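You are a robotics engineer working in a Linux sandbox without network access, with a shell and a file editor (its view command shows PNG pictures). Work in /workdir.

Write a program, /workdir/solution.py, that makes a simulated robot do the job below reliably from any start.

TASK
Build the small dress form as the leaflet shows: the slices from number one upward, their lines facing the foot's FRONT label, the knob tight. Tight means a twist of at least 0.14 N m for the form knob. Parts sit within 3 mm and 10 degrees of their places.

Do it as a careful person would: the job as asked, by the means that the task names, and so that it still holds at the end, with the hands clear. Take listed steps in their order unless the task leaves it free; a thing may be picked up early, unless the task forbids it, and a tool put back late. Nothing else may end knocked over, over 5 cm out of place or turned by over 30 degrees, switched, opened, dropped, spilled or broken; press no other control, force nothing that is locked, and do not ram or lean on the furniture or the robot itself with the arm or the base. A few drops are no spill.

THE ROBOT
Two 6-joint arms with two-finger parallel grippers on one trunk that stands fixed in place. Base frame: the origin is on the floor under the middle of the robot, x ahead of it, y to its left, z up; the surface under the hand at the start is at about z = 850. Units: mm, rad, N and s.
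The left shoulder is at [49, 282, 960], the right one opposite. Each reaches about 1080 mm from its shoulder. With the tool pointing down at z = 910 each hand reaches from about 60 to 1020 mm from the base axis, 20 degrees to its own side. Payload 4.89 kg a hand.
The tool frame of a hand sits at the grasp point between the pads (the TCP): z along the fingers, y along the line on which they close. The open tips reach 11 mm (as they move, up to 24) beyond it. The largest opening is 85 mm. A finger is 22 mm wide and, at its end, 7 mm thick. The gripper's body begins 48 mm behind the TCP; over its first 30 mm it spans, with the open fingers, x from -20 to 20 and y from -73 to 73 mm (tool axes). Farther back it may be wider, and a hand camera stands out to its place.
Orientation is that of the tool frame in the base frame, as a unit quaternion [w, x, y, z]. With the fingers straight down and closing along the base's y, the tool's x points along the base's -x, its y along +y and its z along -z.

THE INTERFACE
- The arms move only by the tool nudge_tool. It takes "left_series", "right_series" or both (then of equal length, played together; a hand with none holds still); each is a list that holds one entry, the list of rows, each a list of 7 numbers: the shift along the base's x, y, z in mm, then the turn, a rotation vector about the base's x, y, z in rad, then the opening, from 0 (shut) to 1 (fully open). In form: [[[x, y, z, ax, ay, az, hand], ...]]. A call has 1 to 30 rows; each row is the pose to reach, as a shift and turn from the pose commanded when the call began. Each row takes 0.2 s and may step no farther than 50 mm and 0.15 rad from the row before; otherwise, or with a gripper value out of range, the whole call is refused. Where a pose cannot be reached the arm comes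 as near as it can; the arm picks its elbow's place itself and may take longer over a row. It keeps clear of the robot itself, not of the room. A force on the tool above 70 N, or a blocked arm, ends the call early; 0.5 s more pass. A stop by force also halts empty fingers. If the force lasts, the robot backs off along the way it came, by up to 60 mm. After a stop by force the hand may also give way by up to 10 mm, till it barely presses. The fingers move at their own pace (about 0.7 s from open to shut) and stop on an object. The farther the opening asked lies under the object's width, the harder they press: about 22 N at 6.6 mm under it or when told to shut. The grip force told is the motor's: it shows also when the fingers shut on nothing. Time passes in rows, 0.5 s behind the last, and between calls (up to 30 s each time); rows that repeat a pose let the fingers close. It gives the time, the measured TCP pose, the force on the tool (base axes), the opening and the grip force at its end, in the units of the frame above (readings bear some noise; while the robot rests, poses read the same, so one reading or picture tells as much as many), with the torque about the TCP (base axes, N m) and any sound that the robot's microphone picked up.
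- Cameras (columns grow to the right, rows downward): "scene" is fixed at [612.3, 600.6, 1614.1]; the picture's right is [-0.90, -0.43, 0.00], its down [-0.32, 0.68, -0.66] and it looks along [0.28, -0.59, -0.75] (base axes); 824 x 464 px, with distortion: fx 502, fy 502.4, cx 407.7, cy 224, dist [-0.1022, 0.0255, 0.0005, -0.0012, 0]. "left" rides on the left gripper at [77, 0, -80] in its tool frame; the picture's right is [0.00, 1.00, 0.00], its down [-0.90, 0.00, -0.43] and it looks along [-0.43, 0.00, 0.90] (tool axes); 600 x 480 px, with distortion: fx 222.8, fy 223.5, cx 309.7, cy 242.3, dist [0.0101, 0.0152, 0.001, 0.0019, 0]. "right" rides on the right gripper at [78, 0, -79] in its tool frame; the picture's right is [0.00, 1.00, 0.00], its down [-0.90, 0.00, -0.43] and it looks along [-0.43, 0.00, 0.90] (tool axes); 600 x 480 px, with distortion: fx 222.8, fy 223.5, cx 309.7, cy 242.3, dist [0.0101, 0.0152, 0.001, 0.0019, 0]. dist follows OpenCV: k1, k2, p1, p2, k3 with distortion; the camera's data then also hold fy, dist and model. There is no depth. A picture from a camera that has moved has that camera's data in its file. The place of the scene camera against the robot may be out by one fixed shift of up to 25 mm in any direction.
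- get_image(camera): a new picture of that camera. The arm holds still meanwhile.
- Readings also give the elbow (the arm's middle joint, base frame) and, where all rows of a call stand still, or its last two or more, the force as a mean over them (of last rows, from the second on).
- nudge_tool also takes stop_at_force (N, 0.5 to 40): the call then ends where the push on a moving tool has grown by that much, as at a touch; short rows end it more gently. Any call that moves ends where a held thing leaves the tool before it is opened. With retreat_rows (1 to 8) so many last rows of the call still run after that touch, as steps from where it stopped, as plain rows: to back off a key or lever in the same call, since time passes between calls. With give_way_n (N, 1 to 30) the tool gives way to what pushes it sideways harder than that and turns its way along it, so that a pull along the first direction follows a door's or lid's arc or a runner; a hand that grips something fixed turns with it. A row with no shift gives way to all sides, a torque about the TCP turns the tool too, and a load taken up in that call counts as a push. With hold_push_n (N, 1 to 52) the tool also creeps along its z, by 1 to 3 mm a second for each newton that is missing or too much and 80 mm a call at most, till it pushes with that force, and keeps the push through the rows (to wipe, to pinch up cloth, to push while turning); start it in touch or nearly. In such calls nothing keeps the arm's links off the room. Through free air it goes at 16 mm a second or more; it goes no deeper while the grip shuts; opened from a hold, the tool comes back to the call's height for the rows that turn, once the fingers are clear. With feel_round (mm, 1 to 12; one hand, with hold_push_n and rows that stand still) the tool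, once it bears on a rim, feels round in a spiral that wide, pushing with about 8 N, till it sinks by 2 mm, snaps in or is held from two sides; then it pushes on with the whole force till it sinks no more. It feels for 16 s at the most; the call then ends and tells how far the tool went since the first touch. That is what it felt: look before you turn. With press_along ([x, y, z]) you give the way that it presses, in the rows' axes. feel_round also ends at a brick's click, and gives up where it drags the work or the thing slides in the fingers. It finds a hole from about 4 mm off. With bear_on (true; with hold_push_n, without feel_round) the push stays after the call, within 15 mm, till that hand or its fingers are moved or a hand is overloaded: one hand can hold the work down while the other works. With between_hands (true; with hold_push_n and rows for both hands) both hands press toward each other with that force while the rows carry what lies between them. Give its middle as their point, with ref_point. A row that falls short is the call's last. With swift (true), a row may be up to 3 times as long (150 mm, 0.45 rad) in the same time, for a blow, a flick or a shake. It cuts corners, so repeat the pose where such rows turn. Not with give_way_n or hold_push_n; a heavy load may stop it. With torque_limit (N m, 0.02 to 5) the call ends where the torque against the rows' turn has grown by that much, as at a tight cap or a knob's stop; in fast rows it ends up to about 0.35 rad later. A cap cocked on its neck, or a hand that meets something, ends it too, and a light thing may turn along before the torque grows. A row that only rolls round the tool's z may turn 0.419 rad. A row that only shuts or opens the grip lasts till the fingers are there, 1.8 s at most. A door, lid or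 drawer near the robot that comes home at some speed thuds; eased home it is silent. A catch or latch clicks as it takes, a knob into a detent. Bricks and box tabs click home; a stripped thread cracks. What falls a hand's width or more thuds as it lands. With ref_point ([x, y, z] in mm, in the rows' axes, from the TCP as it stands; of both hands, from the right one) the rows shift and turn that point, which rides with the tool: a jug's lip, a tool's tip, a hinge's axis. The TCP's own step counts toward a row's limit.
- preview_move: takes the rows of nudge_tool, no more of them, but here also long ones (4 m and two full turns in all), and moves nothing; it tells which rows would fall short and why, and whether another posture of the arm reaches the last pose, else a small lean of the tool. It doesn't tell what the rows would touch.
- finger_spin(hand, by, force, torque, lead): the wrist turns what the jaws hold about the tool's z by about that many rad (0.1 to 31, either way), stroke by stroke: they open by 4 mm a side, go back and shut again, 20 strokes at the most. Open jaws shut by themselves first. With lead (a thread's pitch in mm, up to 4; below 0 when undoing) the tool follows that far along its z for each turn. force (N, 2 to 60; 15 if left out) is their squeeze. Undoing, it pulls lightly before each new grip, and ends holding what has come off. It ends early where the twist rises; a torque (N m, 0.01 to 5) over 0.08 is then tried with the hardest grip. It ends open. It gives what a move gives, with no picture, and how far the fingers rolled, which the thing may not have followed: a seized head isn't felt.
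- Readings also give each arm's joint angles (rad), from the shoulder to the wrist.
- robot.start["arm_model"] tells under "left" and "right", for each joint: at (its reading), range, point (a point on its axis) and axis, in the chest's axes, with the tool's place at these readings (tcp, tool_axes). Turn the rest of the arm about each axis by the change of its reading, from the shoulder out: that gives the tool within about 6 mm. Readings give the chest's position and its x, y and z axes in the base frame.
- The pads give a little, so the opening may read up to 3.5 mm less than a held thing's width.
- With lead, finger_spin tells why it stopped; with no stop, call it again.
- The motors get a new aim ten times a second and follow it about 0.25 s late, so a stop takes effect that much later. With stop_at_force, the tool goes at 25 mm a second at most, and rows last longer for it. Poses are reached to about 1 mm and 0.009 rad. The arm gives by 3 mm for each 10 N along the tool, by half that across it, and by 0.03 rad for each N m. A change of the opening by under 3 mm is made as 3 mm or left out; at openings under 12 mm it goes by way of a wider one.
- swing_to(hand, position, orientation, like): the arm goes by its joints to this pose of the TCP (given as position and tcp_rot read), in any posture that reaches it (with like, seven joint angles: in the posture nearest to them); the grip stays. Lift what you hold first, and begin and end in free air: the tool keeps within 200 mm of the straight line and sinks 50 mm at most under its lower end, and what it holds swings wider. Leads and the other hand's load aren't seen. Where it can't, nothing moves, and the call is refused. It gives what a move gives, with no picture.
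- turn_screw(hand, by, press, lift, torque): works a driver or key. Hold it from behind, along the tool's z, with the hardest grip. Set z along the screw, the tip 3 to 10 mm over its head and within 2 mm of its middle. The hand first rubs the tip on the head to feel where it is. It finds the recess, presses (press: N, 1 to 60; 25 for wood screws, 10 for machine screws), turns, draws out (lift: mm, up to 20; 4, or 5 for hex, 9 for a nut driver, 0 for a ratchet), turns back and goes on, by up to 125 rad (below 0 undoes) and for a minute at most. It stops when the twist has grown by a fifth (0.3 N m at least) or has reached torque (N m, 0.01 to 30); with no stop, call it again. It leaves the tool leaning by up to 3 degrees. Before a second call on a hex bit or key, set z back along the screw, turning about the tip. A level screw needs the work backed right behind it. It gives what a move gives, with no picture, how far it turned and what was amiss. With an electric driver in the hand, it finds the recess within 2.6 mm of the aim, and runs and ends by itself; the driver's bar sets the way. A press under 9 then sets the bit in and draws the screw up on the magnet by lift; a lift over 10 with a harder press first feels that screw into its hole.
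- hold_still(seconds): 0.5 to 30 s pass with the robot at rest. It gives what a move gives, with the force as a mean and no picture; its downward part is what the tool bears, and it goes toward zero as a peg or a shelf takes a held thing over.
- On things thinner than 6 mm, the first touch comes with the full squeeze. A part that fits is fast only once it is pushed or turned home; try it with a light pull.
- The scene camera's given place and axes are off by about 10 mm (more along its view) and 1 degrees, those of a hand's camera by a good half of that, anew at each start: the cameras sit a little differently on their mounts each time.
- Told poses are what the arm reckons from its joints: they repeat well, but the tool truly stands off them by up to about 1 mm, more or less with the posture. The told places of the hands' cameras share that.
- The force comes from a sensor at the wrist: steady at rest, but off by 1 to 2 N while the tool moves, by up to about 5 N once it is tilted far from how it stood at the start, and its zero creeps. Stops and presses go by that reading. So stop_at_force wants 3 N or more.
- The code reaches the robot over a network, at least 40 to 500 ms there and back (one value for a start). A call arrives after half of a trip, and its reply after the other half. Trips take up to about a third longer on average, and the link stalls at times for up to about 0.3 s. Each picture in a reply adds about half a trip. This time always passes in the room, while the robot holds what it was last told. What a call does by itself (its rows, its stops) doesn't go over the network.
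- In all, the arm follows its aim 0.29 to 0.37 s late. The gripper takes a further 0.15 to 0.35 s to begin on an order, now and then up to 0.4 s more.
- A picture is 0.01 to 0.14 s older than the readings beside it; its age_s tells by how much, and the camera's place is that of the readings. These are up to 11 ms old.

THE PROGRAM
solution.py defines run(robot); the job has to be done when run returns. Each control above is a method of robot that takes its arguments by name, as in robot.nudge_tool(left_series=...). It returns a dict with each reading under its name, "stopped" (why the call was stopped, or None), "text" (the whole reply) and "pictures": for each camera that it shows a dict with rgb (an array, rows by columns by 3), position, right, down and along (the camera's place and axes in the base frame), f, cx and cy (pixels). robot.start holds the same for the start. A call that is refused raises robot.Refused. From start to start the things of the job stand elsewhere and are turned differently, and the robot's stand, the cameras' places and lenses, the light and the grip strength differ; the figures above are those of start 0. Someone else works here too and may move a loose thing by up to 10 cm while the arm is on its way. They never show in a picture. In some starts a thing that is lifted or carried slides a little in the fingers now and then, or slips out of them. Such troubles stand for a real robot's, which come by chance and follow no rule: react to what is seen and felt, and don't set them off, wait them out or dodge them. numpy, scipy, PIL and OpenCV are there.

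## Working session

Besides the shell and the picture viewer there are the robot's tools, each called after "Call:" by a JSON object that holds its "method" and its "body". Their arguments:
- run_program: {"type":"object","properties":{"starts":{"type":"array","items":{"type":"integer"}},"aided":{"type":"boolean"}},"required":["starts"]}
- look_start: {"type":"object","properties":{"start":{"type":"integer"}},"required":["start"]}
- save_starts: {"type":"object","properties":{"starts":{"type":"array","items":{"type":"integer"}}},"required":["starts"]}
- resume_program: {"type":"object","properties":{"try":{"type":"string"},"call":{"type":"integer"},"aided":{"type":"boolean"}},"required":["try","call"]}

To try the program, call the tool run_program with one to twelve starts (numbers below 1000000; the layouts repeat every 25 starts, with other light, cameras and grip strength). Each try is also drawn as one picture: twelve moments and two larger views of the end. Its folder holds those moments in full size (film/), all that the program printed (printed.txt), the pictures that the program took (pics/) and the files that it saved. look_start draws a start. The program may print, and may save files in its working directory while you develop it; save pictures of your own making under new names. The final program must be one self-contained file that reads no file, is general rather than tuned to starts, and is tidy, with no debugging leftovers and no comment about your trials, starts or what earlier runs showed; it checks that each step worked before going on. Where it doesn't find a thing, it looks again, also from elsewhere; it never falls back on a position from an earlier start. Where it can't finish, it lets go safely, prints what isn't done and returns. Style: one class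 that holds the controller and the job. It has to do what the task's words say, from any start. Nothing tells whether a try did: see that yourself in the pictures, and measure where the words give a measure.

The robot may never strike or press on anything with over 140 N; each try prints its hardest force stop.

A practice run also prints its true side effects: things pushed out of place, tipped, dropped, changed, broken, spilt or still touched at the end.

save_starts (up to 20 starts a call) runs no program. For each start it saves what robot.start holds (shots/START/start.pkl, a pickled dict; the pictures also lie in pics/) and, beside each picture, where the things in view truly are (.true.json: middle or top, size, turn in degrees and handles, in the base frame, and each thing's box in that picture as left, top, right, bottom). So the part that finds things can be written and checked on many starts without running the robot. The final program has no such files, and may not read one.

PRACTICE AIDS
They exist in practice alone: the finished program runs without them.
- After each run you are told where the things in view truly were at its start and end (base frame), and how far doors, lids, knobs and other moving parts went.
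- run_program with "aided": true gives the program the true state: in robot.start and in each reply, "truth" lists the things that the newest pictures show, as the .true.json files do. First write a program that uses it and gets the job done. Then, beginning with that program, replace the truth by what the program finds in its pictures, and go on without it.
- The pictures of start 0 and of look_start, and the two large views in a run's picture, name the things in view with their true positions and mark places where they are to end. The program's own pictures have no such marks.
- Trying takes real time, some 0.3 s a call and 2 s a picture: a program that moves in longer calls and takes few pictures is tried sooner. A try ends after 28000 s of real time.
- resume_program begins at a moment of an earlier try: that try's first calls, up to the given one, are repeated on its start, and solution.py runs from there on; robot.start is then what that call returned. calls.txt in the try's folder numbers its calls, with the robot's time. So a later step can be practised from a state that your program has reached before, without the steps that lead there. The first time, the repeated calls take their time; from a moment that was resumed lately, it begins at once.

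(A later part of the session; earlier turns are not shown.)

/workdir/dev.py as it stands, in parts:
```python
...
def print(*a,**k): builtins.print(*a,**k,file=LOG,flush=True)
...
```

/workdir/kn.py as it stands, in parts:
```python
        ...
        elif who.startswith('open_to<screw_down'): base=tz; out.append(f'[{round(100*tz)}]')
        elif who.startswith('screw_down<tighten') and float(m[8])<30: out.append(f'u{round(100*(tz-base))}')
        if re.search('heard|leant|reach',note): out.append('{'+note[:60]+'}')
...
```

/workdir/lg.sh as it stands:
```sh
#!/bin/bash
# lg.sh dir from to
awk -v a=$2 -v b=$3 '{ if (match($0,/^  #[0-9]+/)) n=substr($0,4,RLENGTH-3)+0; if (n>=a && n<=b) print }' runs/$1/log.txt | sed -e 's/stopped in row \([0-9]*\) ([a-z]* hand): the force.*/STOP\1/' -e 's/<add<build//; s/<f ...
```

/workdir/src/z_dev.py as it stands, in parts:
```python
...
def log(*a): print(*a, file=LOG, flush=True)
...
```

```bash
cd /workdir && python3 kn.py 029_start1{27,31,33,34,36,39,43,46,47,48} | cut -c1-330; grep -n "    top\|foot" runs/029_start129/log.txt | cut -c1-100 | head -24; cat lastfits.py
```

```text
127 hold43.8 <top 0.7 [ 807.2 -129.9 1125. ] off [ 1.8 -1. ]> 4S16 -5S13 2S18 1S14 0S12 -1S12 2S13 2S14 -1S13 1S12 0S14 1S11 2S9 -3S11 -1S11 3S12 -1S11 -1S14 -6S12 0S14 -2S12 -1S13 -1S16 0S12 0S14 -3S15 7S14 3S12 -1S13 0S13 -1S13 -3S16 -3S13 -1S11 5 0S13 -1S12 -3S14 -9S8 3S6 <fit screw_down 0.66 at [ 804.8 -128.6 1146.8] moved [
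131 hold43.7 <top 0.74 [ 807.8 71. 1125. ] off [2.5 0.7]> p p p p p p p p p p p p <top 0.79 [ 807.5 70.6 1125. ] off [2.2 0.3]> p p p p p p p p p p p -3 2 2 1 7 3 1 0 -1 1 2 5 2 2 0 7 -2 2 3 -3 4 4 5 5 0 -3S10 -1S6 <fit screw_down 0.91 at [ 805.1 70. 1146.9] moved [-0.2 -0.3 -0.6]> <RESULT True> [13] [11] u-7 u-22 u-26 u-25 u-20
133 hold43.6 <top 0.71 [ 855.9 -130.3 1125. ] off [1.4 0.1]> 0S12 -1S10 -3S10 <fit screw_down 0.37 at [ 855.9 -131. 1148.1] moved [ 1.3 -0.6 0.6]> 0S11 <fit screw_down 0.48 at [ 855.6 -131.2 1147.9] moved [ 1. -0.8 0.4]> <RESULT True> [5] [4] u1 u-3 u-7 u-5 u-9 u-8 u-11 u-25 [-7] <AGAIN> -1S10 <HOLD True> -2S11 <HOLD True>
134 hold43.7 <top 0.7 [ 853. 20.5 1125. ] off [-1.5 0.3]> p p p 4 3 6 5 -1 3 1 5 5 2 1 0 3 1 2 4 3 2 0 6 -1 5 6 4 5S11 0S8 <fit screw_down 0.82 at [ 853.8 20.2 1147.1] moved [-0.7 -0.1 -0.4]> <RESULT True> [0] [4] u-3 u-5 u-23 u-23 u-21 u-21 u-16 u-14 [8] <AGAIN> 4S6 <HOLD True> 0S5 <HOLD True>
136 hold43.7 <top 0.75 [ 800.7 -31.1 1125. ] off [-3.8 -1.1]> p p p p p p p p p p p p <top 0.78 [ 800.7 -31.1 1125. ] off [-3.7 -1. ]> p p p p p p p p p p p p <top 0.77 [ 800.8 -30.7 1125. ] off [-3.7 -0.6]> p p p p p p p 13 4 3 5 -1 2 6 -3 1 -6 2 2 1 9 1 -3 3 5 -1 4 1 -7 6 5 6S12 1S6 -4S6 <fit screw_down 0.73 at [ 804.8 -30.5 1
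139 hold43.7 <top 0.63 [ 855.8 -29.8 1125. ] off [0.8 0.6]> p p p p p p p 0 -1S18 -1 2 1 3 3 3 -6S18 0S18 -4S18 1 1S18 2 3 -1S18 1S18 -6S18 3 2 7 -2S16 1 -3S18 1S16 2S6 2S7 <fit screw_down 0.75 at [ 855.2 -30.5 1147.4] moved [ 0.2 -0.1 -0.1]> <RESULT True> [20] [18] u-4 u-14 u-8 u-8 u-15 u-18 u-22 u-26 [16] <AGAIN> 5S7 <HOLD Tru
143 hold43.7 <top 0.54 [ 858. -80.2 1125. ] off [ 2.5 -0.6]> p p p p p p 2 5 2 4 1 4 4 3 -1 2 3 3 17 1 7 2 3 2 -1 5 8 6 1 0 0S13 -4S6 -4S6 <fit screw_down 0.75 at [ 855.3 -79.2 1146.6] moved [-0.2 0.5 -0.9]> <RESULT True> [0] [-2] u1 u-12 u-23 u-22 u-27 u-20 u-19 u-20 [-4] <AGAIN> 0S7 <HOLD True> -3S6 <HOLD True>
146 hold43.6 <top 0.6 [ 804.1 20.1 1125. ] off [-1. 0.4]> 2 3 -8S12 2 0 0 5S15 2S14 -1 -1 3 -1S15 4 1 3 5 9 2 0 3 7 -2 2 6 5S15 -7S18 3S6 -1S6 <fit screw_down 0.83 at [ 805.5 19.3 1147.4] moved [ 0.4 -0.4 -0.1]> <RESULT True> [4] [3] u1 u-14 u-21 u-9 u-18 u-12 u-21 u-30 [0] <AGAIN> 5S6 <HOLD True> 0S7 <HOLD True>
147 hold43.5 <top 0.76 [ 803.9 -80.6 1125. ] off [-1.1 -0. ]> p p p p p p p p p 0 2 0 -1 7 6 1 3 -3 4 -7 1 7 0 1 2 5 1 -1 1 -4 -2 5 5 35 -8S6 <fit screw_down 0.81 at [ 805.8 -81.4 1147.3] moved [ 0.8 -0.8 -0.2]> <RESULT True> [-5] [-4] u1 u-10 u-18 u-19 u-19 u-15 u-14 u-12 [6] <AGAIN> 3S9 <HOLD True> -11S5 <HOLD True>
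148 hold43.5 <top 0.66 [ 808.5 -180. 1125. ] off [ 2.4 -0.3]> p p p p p 2 3 3 0 3 2 4 3 5 -1 4 3 2 8 0 2 3 3 1 4 3 1 4 6 28 34 <fit screw_down 0.83 at [ 806.3 -179.8 1147.5] moved [ 0.2 -0.1 0. ]> <RESULT True> [-2] [-4] u0 u-5 u-3 u-10 u-20 u-21 u-23 u-24 [-1] <AGAIN> 29 <HOLD True> 30 <HOLD True>
43:   foot [804.9 -28.9 881. ] yaw -89 tilt 0 
119:    top 0.9 [ 804.8  -29.  1125. ] off [-1.   0.4]
130:    like foot 0.53 [804.7 -28.7 893. ]
150:    top 0.79 [ 798.6  -29.5 1124.9] off [-7.2 -0.1]
178:    top 0.52 [ 800.9  -27.4 1124.9] off [-4.9  2.1]
190:    top 0.45 [ 801.8  -25.4 1124.9] off [-4.   4.1]
202:    top 0.46 [ 802.   -25.4 1124.9] off [-3.8  4.1]
214:    top 0.41 [ 802.2  -24.9 1124.9] off [-3.7  4.5]
226:    top 0.41 [ 802.1  -25.2 1124.9] off [-3.7  4.2]
238:    top 0.44 [ 802.   -25.  1124.9] off [-3.9  4.4]
300:   foot [805.9 -29.4 881. ] yaw -89 tilt 0 
332:    top 0.45 [ 803.3  -23.7 1124.9] off [-2.6  5.8]
344:    top 0.49 [ 801.5  -25.9 1124.9] off [-4.3  3.5]
356:    top 0.4 [ 802.2  -24.3 1124.9] off [-3.6  5.1]
368:    top 0.43 [ 803.   -23.8 1124.9] off [-2.9  5.6]
380:    top 0.44 [ 802.8  -24.2 1124.9] off [-3.1  5.2]
392:    top 0.5 [ 801.8  -25.3 1124.9] off [-4.   4.1]
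453:   foot [805.9 -29.4 881. ] yaw -89 tilt 0 
485:    top 0.5 [ 802.   -25.1 1124.9] off [-3.9  4.4]
497:    top 0.46 [ 800.7  -27.5 1124.9] off [-5.1  1.9]
509:    top 0.49 [ 803.5  -23.7 1124.9] off [-2.4  5.7]
521:    top 0.43 [ 802.5  -24.7 1124.9] off [-3.3  4.7]
533:    top 0.44 [ 802.   -25.1 1124.9] off [-3.9  4.3]
545:    top 0.49 [ 803.   -24.3 1124.9] off [-2.9  5.1]
import sys,cv2,numpy as np
# lastfits.py label dirs... : crops whose index is near the end
rows=[]
for d in sys.argv[1:]:
    d,_,r=d.partition(':'); im=cv2.imread(f'runs/{d}/fits.png'); T=[im[y:y+200,x:x+200] for y in range(0,im.shape[0],200) for x in range(0,2000,200)]; T=[t for t in T if t.any()]
    a,b=[int(x) if x else None for x in r.split(':')] if r else (-8,None); T=T[a:b]; print(d,len(T)); T+=[0*T[0]]*(-len(T)%8)
    rows+=[np.hstack(T[i:i+8]) for i in range(0,len(T),8)]
cv2.imwrite('pics/a.png',np.vstack(rows))
```

```bash
cd /workdir && awk '/== hold_form/{f=1} f{print}' runs/029_start133/log.txt | sed -e 's/stopped in row \([0-9]*\) ([a-z]* hand): the \(force\|torque\|twist\).*/STOP\1 \2/' -e 's/<add<attempt//; s/<tighten//; s/  */ /g' | grep -v " pic " | cut -c1-170 | head -64; cat kn.py
```

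```text
== hold_form left #530 real 2404s
 #531 1180s go<hold_form l [852.4 -27.2 997.1] F [ 3.2 -1.4 -4. ] T [-0.76, -0.04, -0.3] w 70.0 
 #532 1185s hold_form<add l [ 853.5 -116.9 997.4] F [ 3.2 -1.4 -5.1] T [-0.71, 0.03, -0.43] w 69.7 
 #533 1187s open_to<hold_form l [ 853.3 -116.8 997.8] F [ 3. -1.3 -5.1] T [-0.77, 0.0, -0.42] w 43.6 
 #534 1191s go<start_knob r [ 845.8 -127.3 1168.8] F [ 1.7 -2.7 0.8] T [0.24, 0.36, 0.18] w 26.8 
 load 0.97 [ 857. -131. 1165.8] moved [ 2.3 -0.2 -1.3] turn [0. 0. 0.2]
 #536 1196s go<start_knob r [ 851.1 -140.8 1169.9] F [-2.8 0.7 -0.1] T [-0.15, -0.28, -0.27] w 26.8 
 load 0.66 [ 854.6 -129. 1167.1] moved [-0. 0. -0.1] turn [-0. 0. 0.]
 top 0.71 [ 855.9 -130.3 1125. ] off [1.4 0.1]
 #538 1197s start_knob<add r [ 853.1 -140.4 1164.6] F [-2.8 0.5 -0.3] T [-0.16, -0.31, -0.29] w 26.8 
 #539 1201s rise<start_knob r [ 853.1 -140.6 1155.2] F [-2.5 0.7 1.2] T [-0.26, -0.13, -0.22] w 26.8 
 #540 1205s stroke<screw_down<screw_down r [ 845.9 -135.2 1154.9] F [-0.6 -1.6 0.8] T [0.08, 0.03, 0.12] w 26.8 STOP12 torque
 #541 1206s open_to<stroke<screw_down r [ 845.8 -135.1 1154.9] F [-0.6 -1.4 0.5] T [0.07, 0.05, 0.12] w 41.6 
 #542 1209s screw_down<screw_down r [ 852.7 -139. 1147. ] F [-3. 1. -0.4] T [-0.2, -0.29, -0.3] w 41.6 
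 #543 1214s stroke<screw_down<screw_down r [ 848.3 -135.2 1147.2] F [-1.2 -1.7 0.5] T [0.01, -0.1, 0.03] w 26.5 STOP10 torque
 #544 1216s open_to<stroke<screw_down r [ 848.3 -135.1 1147.2] F [-1.5 -1.7 0.6] T [0.04, -0.04, 0.04] w 41.6 
 #545 1218s screw_down<screw_down r [ 852.8 -138.8 1146.7] F [-2.8 0.9 -0.2] T [-0.18, -0.27, -0.28] w 41.6 
 #546 1222s stroke<screw_down<screw_down r [ 848.4 -135.2 1146.6] F [-1.1 -1.5 1.2] T [0.0, 0.03, 0.06] w 26.5 STOP10 torque
 #547 1224s open_to<stroke<screw_down r [ 848.4 -135.1 1146.5] F [-1.2 -1.8 1. ] T [0.07, -0.02, 0.09] w 41.6 
 #548 1226s screw_down<screw_down r [ 851.9 -138.9 1146.9] F [-2.8 1. -0. ] T [-0.21, -0.22, -0.24] w 41.6 
 fit screw_down 0.37 at [ 855.9 -131. 1148.1] moved [ 1.3 -0.6 0.6]
 #550 1230s stroke<screw_down<screw_down r [ 847.6 -135. 1146.9] F [-1.3 -1.7 1. ] T [0.03, 0.0, 0.08] w 26.8 STOP11 torque
 #551 1232s open_to<stroke<screw_down r [ 847.6 -135. 1146.9] F [-1.2 -2. 1. ] T [0.04, 0.03, 0.08] w 41.9 
 #552 1235s screw_down<screw_down r [ 852.7 -138.4 1146.8] F [-3. 0.8 -0.2] T [-0.18, -0.32, -0.32] w 41.9 
 fit screw_down 0.48 at [ 855.6 -131.2 1147.9] moved [ 1. -0.8 0.4]
RESULT True
 #554 1238s screw_down<add r [ 847.4 -135.4 1147.7] F [-1.3 -1.8 0.6] T [0.04, -0.06, 0.04] w 41.9 
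 #555 1239s open_to<screw_down r [ 847.4 -135.5 1147.5] F [-1.4 -1.5 0.6] T [0.07, -0.05, 0.05] w 41.9 
 #556 1241s open_to<screw_down r [ 847.4 -135.5 1147.6] F [-1.4 -1.5 0.7] T [0.04, -0.04, 0.04] w 26.8 
 #557 1243s screw_down<add r [ 847.3 -135.6 1147.6] F [-1.3 -1.8 3.8] T [0.05, -0.03, 0.05] w 26.8 
 #558 1244s screw_down<add r [ 847.1 -135.8 1147.6] F [-0.7 -1.5 3.1] T [0.03, -0.09, 0.01] w 26.8 
 #559 1245s screw_down<add r [ 847.1 -135.9 1147.6] F [-0.4 -1.4 3.7] T [-0.04, -0.03, -0.03] w 26.8 
 #560 1246s screw_down<add r [ 847.8 -136.2 1147.6] F [-0.5 -1. 4.4] T [-0.04, -0.01, -0.01] w 26.8 
 #561 1248s screw_down<add r [ 847.7 -136.5 1147.6] F [-0.7 -1.1 4.2] T [-0.03, -0.08, -0.05] w 26.8 
 #562 1249s screw_down<add r [ 847.9 -136.5 1147.6] F [-0.4 -1.5 3.3] T [0.02, -0.1, -0.04] w 26.8 
 #563 1250s screw_down<add r [ 848. -136.8 1147.4] F [-0.8 -0.8 4. ] T [-0.01, -0.09, -0.07] w 26.8 
 #564 1251s screw_down<add r [ 848.4 -137.5 1147.7] F [-1.3 0.2 3.3] T [-0.16, -0.36, -0.21] w 26.8 
 #565 1253s open_to<screw_down r [ 848.7 -136.8 1147. ] F [-1.8 -0.7 1.4] T [-0.08, -0.09, -0.07] w 41.9 
AGAIN
 #566 1255s screw_down<add r [ 851.9 -138.9 1147.2] F [-2.8 0.5 -0.4] T [-0.13, -0.29, -0.28] w 41.9 
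 #567 1259s stroke<screw_down r [ 847.9 -135.9 1147. ] F [-1.2 -1.3 0.7] T [-0.05, -0.05, 0.0] w 26.5 STOP10 torque
 #568 1261s open_to<stroke<screw_down r [ 848. -136. 1146.9] F [-1.1 -1.3 0.6] T [0.0, -0.05, 0.01] w 41.6 
HOLD True
 #569 1264s screw_down<add r [ 852.3 -139.1 1147.4] F [-2.7 0.7 -0. ] T [-0.21, -0.25, -0.26] w 41.6 
 #570 1268s stroke<screw_down r [ 847.8 -135.7 1147.1] F [-1.1 -2.1 1.4] T [0.06, 0.05, 0.12] w 26.8 STOP11 torque
 #571 1269s open_to<stroke<screw_down r [ 847.8 -135.8 1147.1] F [-0.8 -2.1 1.1] T [0.08, 0.08, 0.14] w 41.6 
HOLD True
 #572 1272s screw_down<add r [ 852.3 -138.4 1147.2] F [-2.8 0.6 0. ] T [-0.2, -0.26, -0.27] w 41.6 
 #573 1274s open_to<add l [ 853.3 -116.9 997.7] F [ 2.7 -1.2 -5.5] T [-0.75, -0.01, -0.39] w 70.7 
 #574 1276s tighten l [851.5 -27.1 997.6] F [ 2.6 -1.4 -5.8] T [-0.68, 0.01, -0.44] w 70.7 
 #575 1278s tighten r [ 830.3 -205.4 1147.2] F [-2.6 0.7 -0.3] T [-0.22, -0.22, -0.22] w 41.6 
 #576 1282s go<retire<attempt l [ 449.9 399.4 1150. ] F [-0.1 1.3 -0.7] T [-0.11, 0.02, 0.01] w 70.7 
 #577 1286s go<retire<attempt r [ 449.2 -399.9 1149.9] F [-0.5 -0.5 -0.7] T [0.0, 0.03, -0.01] w 41.6 
import sys,re
for s in sys.argv[1:]:
    L=open(f'runs/{s}/log.txt').read().split('\n')
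    i=next((k for k,l in enumerate(L) if l.startswith('== add knob')),None)
    if i is None: continue
    out=[]; shut=None; pecks=0; base=None
    for l in L[i:]:
        m=re.match(r'\s+#(\d+) (\d+)s (\S+) ([lr]) \[(.*?)\] F \[(.*?)\] T \[(.*?)\] w ([\d.]+) ?(.*)',l)
        if not m:
            if l.startswith(('RESULT','AGAIN','HOLD','!!')) or 'fit screw' in l or 'top' in l: out.append('<'+re.sub(' +',' ',l.strip())[:70]+'>')
            continue
        who=m[3]; tz=float(m[7].split(',')[2]); note=m[9]
        if who.startswith('rise<start_knob') and 'stopped' in note: out.append('p')
        elif who.startswith('open_to<hold_form'): out.append(f'hold{m[8]}')
        elif who.startswith('stroke'): shut=(tz,re.search(r'stopped in row (\d+)',note),m[8])
        elif who.startswith('open_to<stroke'): out.append(f'{round(100*(shut[0]-tz))}'+('S'+shut[1][1] if shut[1] else '')+(f'w{shut[2]}' if not 25<float(shut[2])<28 else ''))
        elif who.startswith('open_to<screw_down'): base=tz; out.append(f'[{round(100*tz)}]')
        elif who.startswith('screw_down<tighten') and float(m[8])<30: out.append(f'u{round(100*(tz-base))}')
        if re.search('heard|leant|reach',note): out.append('{'+note[:60]+'}')
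    print(s[-3:],' '.join(out))
```

```bash
cd /workdir && python3 lastfits.py 029_start133:-8: 029_start127:-8: 029_start136:-16: && grep -m3 "stroke<" runs/029_start127/log.txt | cut -c1-420
```

```text
029_start133 8
029_start127 8
029_start136 16
  #563 1232s stroke<screw_down<screw_down r [ 797.5 -129.8 1155.7] F [-1.9 -2.7  4.3] T [0.26, 0.15, 0.24] w 26.9 stopped in row 16 (right hand): the torque grew by the amount asked; the commanded pose is now the measured one
  #564 1233s open_to<stroke<screw_down r [ 797.5 -129.8 1155.7] F [-1.8 -2.7  3.9] T [0.22, 0.24, 0.2] w 42.3 
  #566 1241s stroke<screw_down<screw_down r [ 798.  -132.9 1147.5] F [-3.8 -0.6  1.8] T [-0.05, -0.22, -0.11] w 26.2 stopped in row 13 (right hand): the torque grew by the amount asked; the commanded pose is now the measured one
```

View /workdir/pics/a.png

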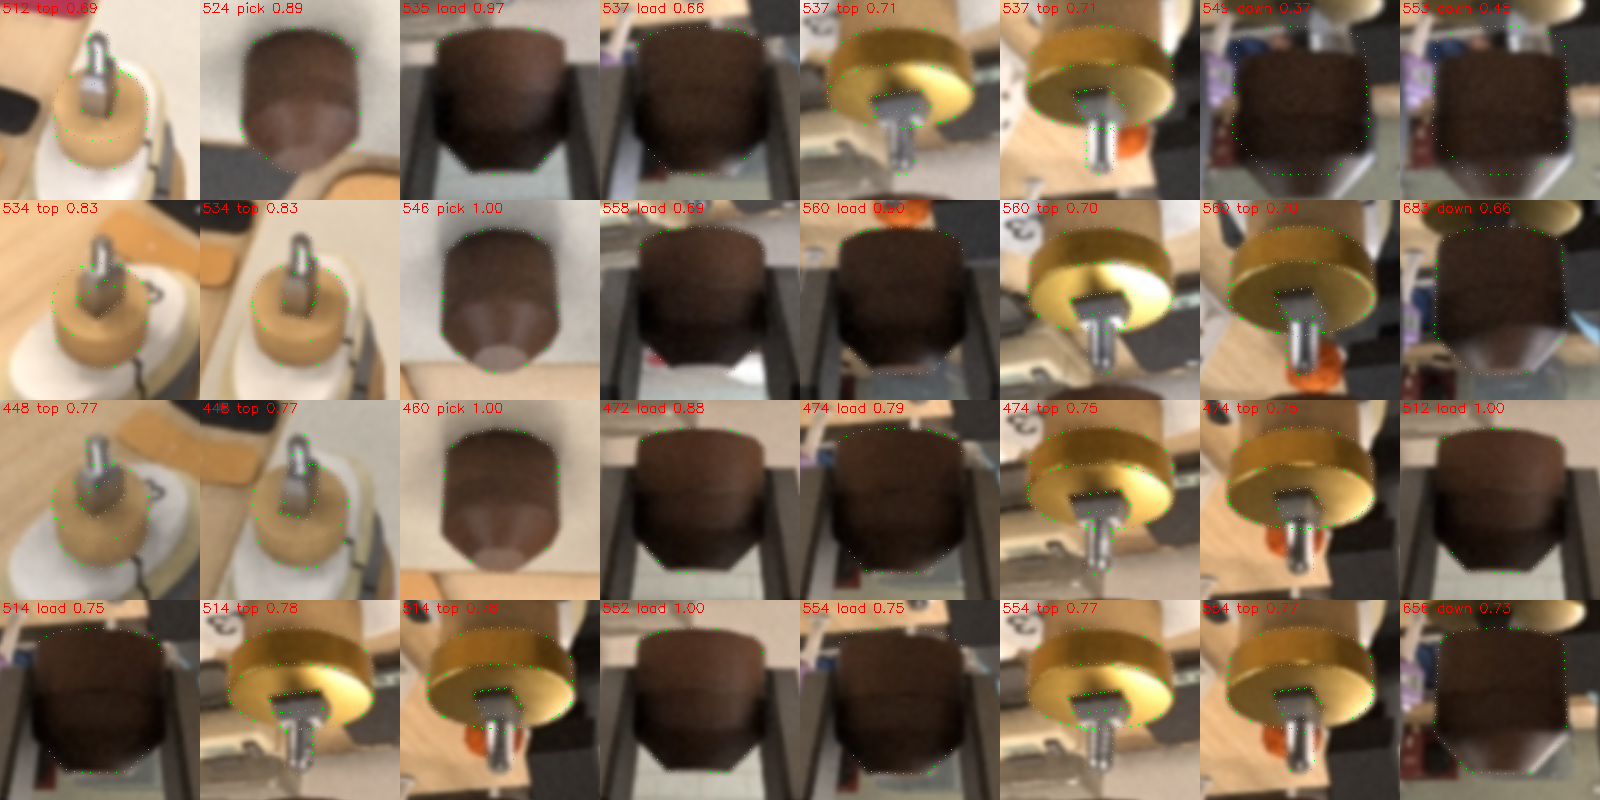

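```bash
cd /workdir && cat > pk.py <<'E'
import sys,re,numpy as np
for s in sys.argv[1:]:
    L=open(f'runs/{s}/log.txt').read().split('\n')
    i=next((k for k,l in enumerate(L) if l.startswith('== hold_form')),None)
    if i is None: continue
    print(s); out=[]; tool=None
    vec=lambda t:np.array([float(x) for x in t.split()])
    for l in L[i:]:
        m=re.match(r'\s+#(\d+) (\d+)s (\S+) ([lr]) \[(.*?)\] F \[(.*?)\]',l)
        if m and m[3].startswith('go<start_knob'): tool=vec(m[5])
        if l.startswith('    load'):
            k=re.match(r'\s+load (\S+) \[(.*?)\] moved \[(.*?)\]',l); rel=vec(k[2])-tool; out.append(f'L{k[1]}{np.round(vec(k[3]),1).tolist()}')
        if l.startswith('    top'):
            k=re.match(r'\s+top (\S+) \[(.*?)\] off \[(.*?)\]',l); top=vec(k[2]); out.append(f'\n  T{k[1]} off{vec(k[3]).tolist()}')
        if m and m[3].startswith('rise<start_knob') and (('stopped' in l) or (vec(m[5])+rel)[2]<1156):
            p=vec(m[5])+rel-top; out.append(f'({p[0]:.1f},{p[1]:.1f}|{p[2]-25:.1f})'+('' if 'stopped' in l else '*'))
        if m and m[3].startswith('stroke'): break
    print('  '+' '.join(out))
E
python3 pk.py 029_start1{27,31,33,34,36,39,43,46,47,48} 028_start120
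```

```text
029_start127
  L0.69[-0.0, 0.1, -0.2] L0.9[-0.0, -0.0, -0.1] 
  T0.7 off[1.8, -1.0] (-1.1,0.5|3.0)*
029_start131
  L0.69[-1.4, 0.6, -0.3] L0.72[0.0, -0.0, -0.0] 
  T0.74 off[2.5, 0.7] (0.1,0.8|7.6) (0.8,1.5|7.6) (-0.6,1.6|7.6) (-0.4,0.2|7.6) (0.3,-0.5|7.5) (0.7,1.4|7.6) (1.5,0.1|7.6) (0.9,2.5|7.6) (0.8,0.8|7.7) (2.3,1.3|7.6) (-1.4,0.4|7.3) (0.2,2.7|7.9) L0.66[-0.0, 0.0, -0.0] L0.75[0.0, 0.0, 0.0] 
  T0.79 off[2.2, 0.3] (-0.4,0.4|7.8) (0.6,1.7|8.0) (0.3,1.6|7.9) (0.2,0.2|7.9) (1.3,1.5|7.7) (-0.5,0.4|7.7) (-0.8,2.4|8.0) (-0.5,1.0|7.8) (0.9,0.2|7.8) (0.3,0.2|7.6) (-0.4,-0.8|3.2)
029_start133
  L0.97[2.3, -0.2, -1.3] L0.66[-0.0, 0.0, -0.1] 
  T0.71 off[1.4, 0.1] (0.7,1.5|2.4)*
029_start134
  L0.86[-0.1, -0.1, -0.1] L0.86[1.0, 1.2, -0.5] 
  T0.7 off[-1.5, 0.3] (-0.3,0.1|7.4) (0.9,0.1|6.5) (0.0,-1.7|7.5) (0.9,1.7|2.4)*
029_start136
  L0.88[-0.0, -0.1, -0.0] L0.79[1.1, 2.5, -0.7] 
  T0.75 off[-3.8, -1.1] (0.7,0.1|7.2) (-1.0,-0.2|7.2) (0.6,-1.2|7.2) (-0.9,0.6|7.3) (1.6,-0.8|7.3) (-0.3,-1.0|7.1) (1.3,0.4|7.4) (-0.0,1.0|7.1) (1.2,-0.9|7.1) (1.5,1.0|7.3) (0.6,-1.9|7.4) (2.4,-0.7|7.2) L1.0[-1.6, 0.6, 0.4] L0.75[0.8, 1.6, -0.5] 
  T0.78 off[-3.7, -1.0] (0.1,-0.2|7.1) (0.8,-0.6|7.0) (1.2,0.4|6.9) (-0.1,-1.6|7.1) (0.3,0.9|6.8) (-1.5,0.4|7.2) (2.3,-0.7|6.9) (-1.1,-0.4|7.0) (0.5,-1.3|7.1) (-0.2,1.3|7.0) (1.0,-2.0|6.8) (1.7,1.1|7.1) L1.0[-1.8, 0.8, 0.5] L0.75[-0.9, -2.8, -0.4] 
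  T0.77 off[-3.7, -0.6] (-0.4,-0.9|6.9) (1.5,0.3|7.0) (-0.5,-0.3|7.2) (0.1,-0.6|7.0) (0.8,-1.1|7.0) (0.4,0.0|7.0) (-0.5,-2.3|2.0)
029_start139
  L0.82[0.1, 0.0, 0.1] L0.82[1.0, 2.7, -0.7] 
  T0.63 off[0.8, 0.6] (0.0,0.2|7.3) (1.1,-0.5|7.3) (1.5,0.5|7.4) (-0.1,0.7|7.2) (-1.1,-0.1|7.3) (0.5,-0.8|7.4) (-0.7,-1.6|7.2) (-0.4,2.0|2.4)*
029_start143
  L0.92[0.7, 0.3, -0.5] L0.92[-0.0, -0.0, -0.0] 
  T0.54 off[2.5, -0.6] (-0.1,0.8|7.9) (1.5,0.7|7.9) (0.7,1.8|7.8) (0.6,-0.4|7.9) (-1.0,-0.4|7.9) (-1.1,2.0|2.9)
029_start146
  L0.97[0.2, -0.4, 0.3] L0.86[0.0, -0.0, -0.1] 
  T0.6 off[-1.0, 0.4] (0.6,0.2|3.0)*
029_start147
  L0.85[0.0, 0.1, 0.0] L0.9[0.9, 2.7, -0.9] 
  T0.76 off[-1.1, -0.0] (1.3,-0.1|6.7) (-0.3,-0.4|6.6) (1.1,0.6|6.5) (0.0,0.8|6.8) (0.0,-1.0|6.8) (2.9,-1.3|6.7) (1.8,-1.2|6.7) (1.5,1.6|5.7) (2.8,-0.0|6.7) (2.4,1.3|1.6)*
029_start148
  L0.79[-0.1, 0.6, 0.6] L0.9[-0.0, 0.0, 0.1] 
  T0.66 off[2.4, -0.3] (-0.4,-0.4|8.0) (1.0,0.5|8.0) (0.5,-0.6|8.1) (0.0,0.8|8.1) (-1.9,0.4|3.0)
028_start120
  L0.87[1.7, -0.4, -0.6] L0.71[0.9, 1.0, -0.5] 
  T0.68 off[-1.5, -0.3] (-0.3,-0.3|7.1) (0.0,1.2|7.0) (-1.4,1.0|7.1) (1.0,-0.1|6.8) (-0.9,-0.7|7.2) (0.6,-1.0|6.8) (0.3,1.4|6.7) (1.6,0.8|6.7) (-2.7,0.1|7.1) (0.1,-2.1|6.8) (0.5,2.5|1.9)*
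```

```bash
cd /workdir && cat > sl.py <<'E'
import sys,re,glob,numpy as np
for f in sorted(glob.glob('runs/02[689]_*/log.txt')):
    cur=''
    for l in open(f):
        if l.startswith('  plan'): cur=' '.join(l.split()[1:-3])
        k=re.match(r'\s+load (\S+) \[(.*?)\] moved \[(.*?)\] turn \[(.*?)\]',l)
        if k:
            v=np.array(k[3].split(),float); t=np.array(k[4].split(),float)
            if np.linalg.norm(v)>3.3 or np.linalg.norm(t)>4: print(f[5:-8],cur,k[1],v,t)
E
python3 sl.py | cut -c1-120 | head -70
```

```text
026_start102 slice 4 left lean 48 0.85 [ 7.6 -7.8 -5.5] [ 7.5  8.4 -0.3]
026_start106 hem plate left lean 55 0.94 [ 1.7 -2.7 -5.1] [0.1 0.1 0.3]
026_start111 slice 6 left lean 55 0.96 [-2.6  2.8 -1. ] [-0.1 -0.1  0.1]
026_start111 slice 6 left lean 55 0.96 [-2.8  2.9 -0.8] [ 0.   0.1 -1.5]
026_start112 slice 2 left lean 55 0.96 [-0.1  1.3 -3.3] [ 0.1  0.  -0.6]
026_start112 slice 4 left lean 55 0.94 [-0.  -0.8 -7.3] [ 0.1  0.1 -0.1]
026_start112 slice 9 right lean 55 0.88 [-2.2 -2.2 -1.1] [-0.2  0.1  0.7]
026_start119 slice 9 right lean 55 0.77 [-2.8 -3.  -1.3] [-0.2  0.1  1. ]
026_start119 slice 9 right lean 55 0.9 [-0.1 -6.5  0.2] [-0.2 -0.   1.4]
026_start122 slice 7 right lean 55 0.97 [-4.5 -2.4  0.2] [ 0.  -0.1  0.3]
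026_start122 slice 8 left lean 55 0.94 [-4.1  2.6 -0.8] [-0.  -0.1 -0.4]
026_start122 slice 8 left lean 55 0.97 [-2.7  2.5 -0.7] [ 0.  -0.  -0.1]
026_start122 slice 9 right lean 55 0.89 [-0.1  0.2  3.3] [-0.1  0.  -0.9]
028_start110 hem plate right lean 55 0.94 [ 0.5  1.4 -3.8] [ 0.1 -0.1 -0.1]
028_start110 slice 4 left lean 48 0.99 [ 3.3 -4.  -1.6] [ 0.1  0.1 -0. ]
028_start113 stem left lean 55 0.81 [ 0.   0.1 -3.5] [-0.  -0.   0.4]
028_start115 slice 9 right lean 55 0.99 [-2.2 -3.  -1.3] [-0.1  0.1  1. ]
029_start126 neck right lean 48 0.86 [-0.4 -2.3  4.2] [ 0.1 -0.  -1.1]
029_start127 slice 2 left lean 55 0.96 [-0.1  2.  -3.9] [ 0.1  0.  -0.2]
029_start131 stem left lean 25 open 42.8 stage [696.7 0.81 [ 1.2 -0.8 -3.2] [ 0.  -0.  -0.1]
029_start131 slice 6 left lean 55 0.93 [-3.4  2.7 -1.1] [-0.  -0.   0.4]
029_start131 slice 12 left lean 55 0.83 [-1.9  1.7 -4.6] [0.  0.1 0.5]
029_start146 neck cap left lean 25 open 49.12891625152164 stage [694.9 0.95 [-2.1 -1.3  2.4] [ 0.  -0.1 -0.3]
029_start147 slice 7 right lean 55 0.93 [-4.6 -5.1 -1.8] [-0.   0.1 -0.3]
```

```bash
cd /workdir && python3 lastfits.py 029_start129:8:32 && ./lg.sh 029_start129 66 92 | cut -c1-150
```

```text
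029_start129 24
 #66 152s open_to<pick<fetch l [892.5 132.1 885.7] F [-0.3 0.8 0.9] w 26.9 
 #67 154s rise<pick<fetch l [893. 131.9 940.6] F [-0.4 1.4 1. ] w 26.9 
 #68 158s go<set_down l [697.7 167.3 942.8] F [-0.1 0.4 0.1] w 26.9 
 load 1.0 [697.9 169.4 933.6] moved [ 0.7 1.1 -1.1] turn [-0. 0. 0.1]
 #70 159s set_down l [696.8 166.9 913.5] F [0.1 0.6 0.3] w 26.9 
 #71 163s set_down l [696.4 166.8 886.5] F [-0.5 0.3 0.4] w 26.9 
 #72 165s open_to<set_down<fetch l [696.4 166.8 886.5] F [-0.6 0.2 0.5] w 42.3 
 #73 166s rise<set_down<fetch l [696.3 166.8 941.4] F [-0.1 0.3 0.2] w 42.3 
 plan stem left lean 55 open 42.74261914279458 final
 #74 170s go<pick l [694.2 177.7 941.6] F [0.3 0.8 1.3] w 42.3 
 fit pick 0.90 at [697.3 168.4 879. ] moved [-0.7 -1.6 -0. ]
 #76 171s pick l [693.3 176. 912. ] F [0.8 1.5 0.2] w 42.3 
 #77 173s pick l [693.4 175.9 886.7] F [0.5 1.5 1.2] w 42.3 
 #78 175s open_to<pick<fetch l [693.4 175.9 886.8] F [0.4 1.6 1.4] w 26.9 
 #79 176s rise<pick<fetch l [693.1 176.1 941.6] F [0.5 1.6 0.7] w 26.9 
 #80 179s go<sight_top l [ 723.9 42.5 1166.6] F [-0.1 0.6 0.7] w 26.9 
 load 0.9 [ 731.8 37.2 1158.7] moved [ 1.4 0.5 -0.3] turn [-0. -0. -0.2]
 #82 181s go<sight_top l [ 774.3 73.8 1166.7] F [0.2 1. 0.5] w 26.9 
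 load 0.87 [ 777.9 65.8 1158.7] moved [-0. -0. -0.] turn [-0.1 -0. -0. ]
 top 0.9 [ 804.8 -29. 1125. ] off [-1. 0.4]
 #84 183s thread<add<attempt l [ 792.5 3. 1167. ] F [0.9 1.4 1.1] w 26.9 
 #85 185s thread<add<attempt l [ 800. -21.2 1167.5] F [0.1 1.7 0.6] w 26.9 
 #86 188s rise<thread<add l [ 800.1 -21.3 1144.1] F [0.8 1.1 1.1] w 26.9 
 #87 197s lower<thread<add l [801.4 -21.4 926.1] F [1.3 1.5 0.7] w 26.9 
 #88 199s lower<thread<add l [801.5 -21.6 920.9] F [1.6 1.8 2. ] w 26.9 STOP7
 #89 201s open_to<let_go<thread l [801.5 -21.6 920.9] F [0.7 1.7 1.2] w 43.2 
 #90 202s rise<let_go<thread l [801.5 -21.6 924.9] F [0.9 1.4 0.5] w 43.2 
 #91 204s let_go<thread<add l [786.8 25.5 958.9] F [0.4 1.4 0.3] w 43.2 
 like stem 0.69 [804.5 -29.5 913. ]
 like foot 0.53 [804.7 -28.7 893. ]
== add hem plate #92 real 680s
 plan hem plate left lean 55 open 57.0 final
```

View /workdir/pics/a.png

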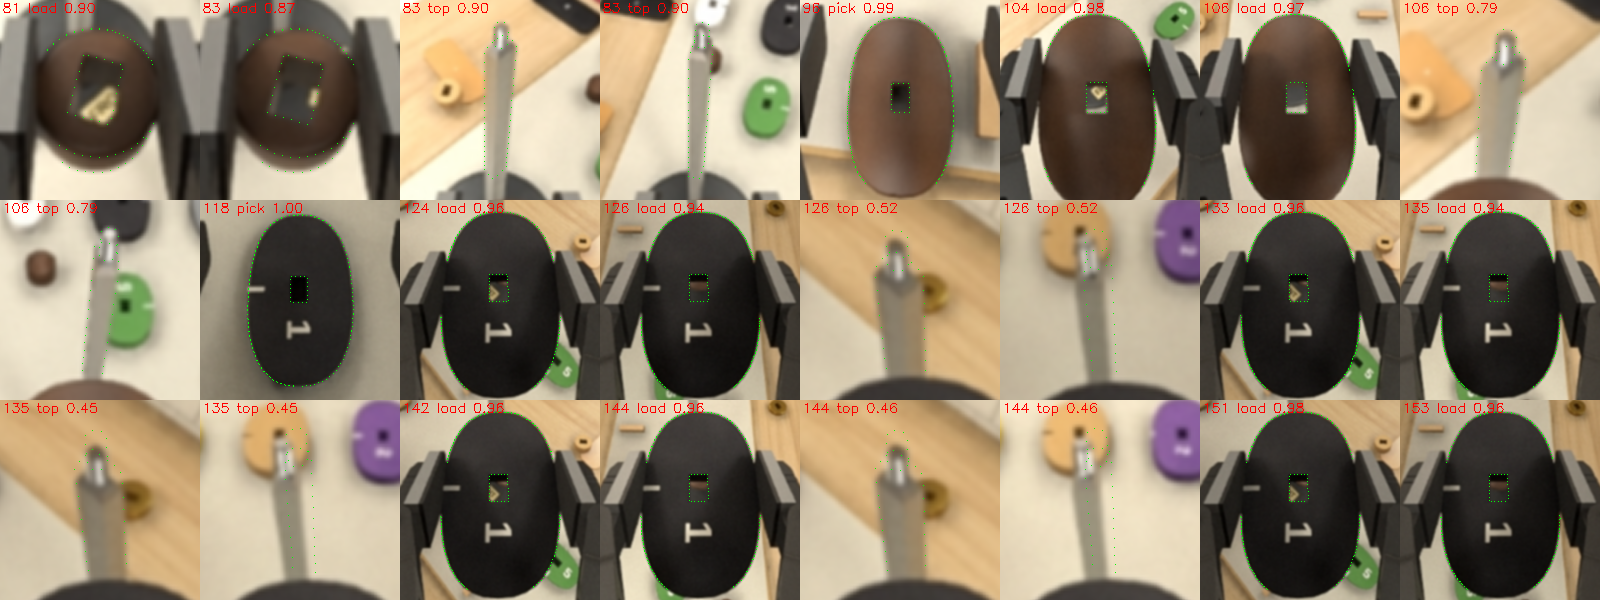

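```bash
cd /workdir && grep -n "^   neck \|plan neck\|found neck" runs/029_start126/log.txt; ./lg.sh 029_start126 408 412 | cut -c1-150;  ./lg.sh 029_start126 452 492 | cut -c1-130; ./lg.sh 029_start126 517 527 | cut -c1-130; ./lg.sh 029_start143 92 100 | cut -c1-400; grep "#100 " runs/029_start143/log.txt | cut -c100-500; python3 lastfits.py 029_start126:-34:-18 029_start126:-8:
```

```text
59:   neck [ 958.6 -211.1  858.8] yaw 95 tilt 42 
60:   neck cap [925.1  86.1 864. ] yaw 63 tilt 0 
623:   neck cap [924.5  86.4 864. ] yaw 63 tilt 0 
624:   neck [ 959.6 -211.3  860.3] yaw 90 tilt 32 
627:  plan neck right lean 48 open 44.60000000000001 final
765:   neck cap [924.6  86.5 864. ] yaw 62 tilt 0 
766:   neck [ 957.3 -211.5  859.8] yaw 69 tilt 40 
818:   neck cap [924.7  86.5 864. ] yaw 62 tilt 0 
819:   neck [ 957.3 -211.6  859.9] yaw 82 tilt 40 
871:   neck cap [924.9  86.3 864. ] yaw 61 tilt 0 
872:   neck [ 958.2 -211.9  862.2] yaw 88 tilt 35 
 #408 874s open_to<let_go<thread r [ 856. -89.8 1102.4] F [-1.1 1.9 -1.4] w 51.3 
 #409 875s rise<let_go<thread r [ 856. -89.9 1106.7] F [-1.1 1.8 -2.3] w 51.3 
 #410 877s let_go<thread<add r [ 855.7 -138.1 1140.7] F [-0.7 1.4 -2. ] w 51.3 
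 like slice 13 0.80 [ 856.5 -80. 1090.1]
 like slice 12 0.61 [ 855.1 -80.4 1077.2]
== add neck #411 real 1919s
!! TROUBLE the neck lies where no hand can take it #411
== recover neck #411 real 1920s
 #412 879s open_to<look_from<sweep l [ 450.1 399.5 1149.7] F [ 0.1 -0.2 0.4] w 85.2 
 #453 957s go<look_from r [ 823.4 -360.3 959.1] F [ 0.2 -0.3 -0.1] w 85.2 
 #455 960s go<look_from r [ 821.8 -228.9 988.3] F [ 0.4 0.1 -0.1] w 85.2 
 stock 
 foot [855.2 -80.1 881. ] yaw -90 tilt 0 
 neck cap [924.5 86.4 864. ] yaw 63 tilt 0 
 neck [ 959.6 -211.3 860.3] yaw 90 tilt 32 
 knob [ 918.2 -262.4 871.5] yaw -9 tilt 0
== add neck #456 real 2020s
 plan neck right lean 48 open 44.60000000000001 final
 #457 991s go<pick r [ 905.2 -378. 1018.3] F [ 0.6 -0.1 -1.3] w 45.3 
 #458 993s go<pick r [ 966.9 -215.8 938.8] F [ 0.1 0.4 -1.5] w 45.3 
 fit pick 0.62 at [ 963.4 -210.6 867.2] moved [-0.6 0.2 0. ]
 #460 995s pick r [ 966. -216.1 909.1] F [-0.1 0.2 -1.7] w 45.3 
 #461 997s pick r [ 965.9 -216. 884.5] F [-0.5 -0. -1.4] w 45.3 
 #462 999s open_to<pick<fetch r [ 965.8 -216. 884.8] F [-0.5 0. -1.2] w 28.8 
 #463 1000s rise<pick<fetch r [ 966.5 -216.1 939.4] F [-0.5 -0.1 -1.2] w 28.8 
 #464 1003s go<sight_top r [ 856.4 -189.7 1171.2] F [-1.2 1.2 -1.5] w 28.8 
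 load 0.86 [ 856.4 -182. 1159.8] moved [-0.4 -2.3 4.2] turn [ 0.1 -0. -1.1]
 #466 1006s go<sight_top r [ 777.2 -157.4 1171.5] F [-0.5 -2.1 -2.4] w 28.8 
 load 0.78 [ 783.2 -152. 1160.1] moved [-0. -0. 0.] turn [ 0. -0. -0.3]
 top 0.68 [ 856.6 -80. 1125. ] off [1.5 0.1]
 #468 1008s thread<add<attempt r [ 834.2 -104.9 1167. ] F [-0.3 -1.7 -2.2] w 28.8 
 #469 1010s thread<add<attempt r [ 851.9 -85.4 1166.6] F [-0.8 -1.8 -3.2] w 28.8 
 #470 1011s rise<thread<add r [ 851.7 -85.3 1162.3] F [-0.6 -1.9 -1.7] w 28.8 STOP4
 #471 1012s thread<add<attempt r [ 853. -85.9 1166.9] F [-0.7 -2.2 -2.8] w 28.8 
 #472 1014s thread<add<attempt r [ 783.2 -157.7 1166.5] F [-1.1 -2.3 -2.9] w 28.8 
 #473 1017s go<sight_top r [ 859.3 -188. 1166.5] F [-1.1 1.1 -1.4] w 28.8 
 load 0.81 [ 859.2 -180.2 1155.4] moved [-0. 0. 0.] turn [ 0.1 0. -0.3]
 #475 1019s go<sight_top r [ 781.3 -158.1 1167.2] F [-0.6 -2. -2.6] w 28.8 
 load 0.8 [ 787. -152.7 1155.9] moved [-0. 0. 0.] turn [ 0.1 -0. -0.3]
 top 0.69 [ 856.2 -80.1 1125. ] off [ 1. -0.]
 #477 1021s thread<add<attempt r [ 833.7 -105. 1167. ] F [-0.2 -1.6 -2.5] w 28.8 
 #478 1023s thread<add<attempt r [ 851.6 -86. 1166.7] F [-0.7 -2.2 -3.1] w 28.8 
 #479 1025s rise<thread<add r [ 851.8 -85.6 1162.1] F [-1.4 -1.8 -1.2] w 28.8 STOP4
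 #480 1026s thread<add<attempt r [ 852. -85.9 1167. ] F [-0.2 -2.2 -3. ] w 28.8 
 #481 1028s thread<add<attempt r [ 783.2 -158.7 1166.7] F [-1. -1.9 -3.2] w 28.8 
 #482 1030s go<sight_top r [ 860.5 -188.4 1166.3] F [-1. 1.3 -1.3] w 28.8 
 load 0.83 [ 860.4 -180.6 1154.9] moved [ 0. -0. 0.] turn [ 0.1 0. -0.3]
 #484 1033s go<sight_top r [ 781.8 -158.9 1167.2] F [-0.1 -2. -2.5] w 28.8 
 load 0.79 [ 787.5 -153.6 1156.1] moved [-0.1 0. 0. ] turn [ 0. -0. -0.3]
 top 0.7 [ 856.4 -80.2 1125. ] off [ 1.3 -0.1]
 #486 1034s thread<add<attempt r [ 834.3 -103.5 1166.8] F [ 0. -1.9 -2.4] w 28.8 
 #487 1037s thread<add<attempt r [ 852.4 -84.1 1167. ] F [-0.9 -2. -2.9] w 28.8 
 #488 1038s rise<thread<add r [ 851.7 -84.2 1162. ] F [-1.2 -1.2 -2.9] w 28.8 STOP5
 #489 1039s thread<add<attempt r [ 853. -84.7 1166.9] F [-0.5 -1.6 -2.9] w 28.8 
 #490 1041s thread<add<attempt r [ 784.5 -157.9 1167. ] F [-1.6 -2.1 -3. ] w 28.8 
 #491 1044s go<sight_top r [ 862.2 -188. 1167.2] F [-1.2 1.3 -1.5] w 28.8 
 load 0.78 [ 862.2 -180.1 1155.7] moved [0.1 0.1 0. ] turn [ 0.1 0. -0.3]
 #517 1083s thread<add<attempt r [ 788. -161.1 1166.3] F [-1.1 -1.6 -2.7] w 28.8 
!! TROUBLE the neck would not go over the pole #517
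== recover neck #517 real 2206s
 #518 1086s go<set_down r [ 965.6 -215.9 934.3] F [-0.3 0.2 -1.6] w 28.8 
 load 0.84 [ 964.3 -211.3 922. ] moved [ 0.2 -0.4 0.5] turn [ 0. -0. -2.4]
 #520 1087s set_down<free_hands<recover r [ 966.2 -215.8 903.8] F [-0.3 0.2 -1.5] w 28.8 
 #521 1090s set_down<free_hands<recover r [ 966.2 -215.7 885. ] F [-0.1 -0.3 -0.5] w 28.8 STOP13
 #522 1092s open_to<set_down<free_hands r [ 966.2 -215.7 885. ] F [-0.3 -0. -0.9] w 44.7 
 #523 1093s rise<set_down<free_hands r [ 965.9 -215.4 939.5] F [-0.7 0.5 -1.1] w 44.7 
 #524 1099s go<look_from r [ 450.4 -399.3 1149.4] F [ 0. -0. 0.1] w 44.7 
 #525 1102s go<look_from l [ 747.4 78.4 1108.7] F [ 0.1 -0.5 0.7] w 85.2 
 #527 1104s open_to<look_from<sweep r [ 450.5 -399.3 1149.4] F [ 0.7 -0.5 0.3] w 84.9 
 like stem 0.60 [854.5 -80.3 913. ]
 like foot 0.50 [854.7 -80.1 893. ]
== add hem plate #92 real 758s
 plan hem plate right lean 55 open 66.0 final
 #93 211s go<pick l [ 449.9 400.2 1149.7] F [-0.6 0.1 0.1] w 42.5 
 #94 217s go<pick r [728.6 -88.6 937.4] F [0.7 0.9 1.1] w 66.0 
 fit pick 0.99 at [736.7 -91.8 869. ] moved [ 0.2 0.2 -0. ]
 #96 219s pick r [728.5 -88.6 907.4] F [0.4 0.7 1.2] w 66.0 
 #97 221s pick r [728.4 -88.7 882.2] F [0.4 1. 1.5] w 66.0 
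 #98 222s open_to<pick<fetch r [728.3 -88.7 882.4] F [0.2 1.1 1.6] w 49.6 
 #99 224s rise<pick<fetch r [728.7 -88.5 937.2] F [0.3 0.7 0.4] w 49.6 
 #100 243s go<sight_top r [ 679.9 -146.7 967.4] F [0.9 0.8 1.6] w 49.6 right hand out of reach, approached as far as the arm can: row 5 (row 5: the arm would meet the robot's body; short by 7.0 mm and
!! TROUBLE the right arm was held up #100
== recover hem plate #100 real 853s
.6 right hand out of reach, approached as far as the arm can: row 5 (row 5: the arm would meet the robot's body; short by 7.0 mm and 0.052 rad)

029_start126 16
029_start126 8
```

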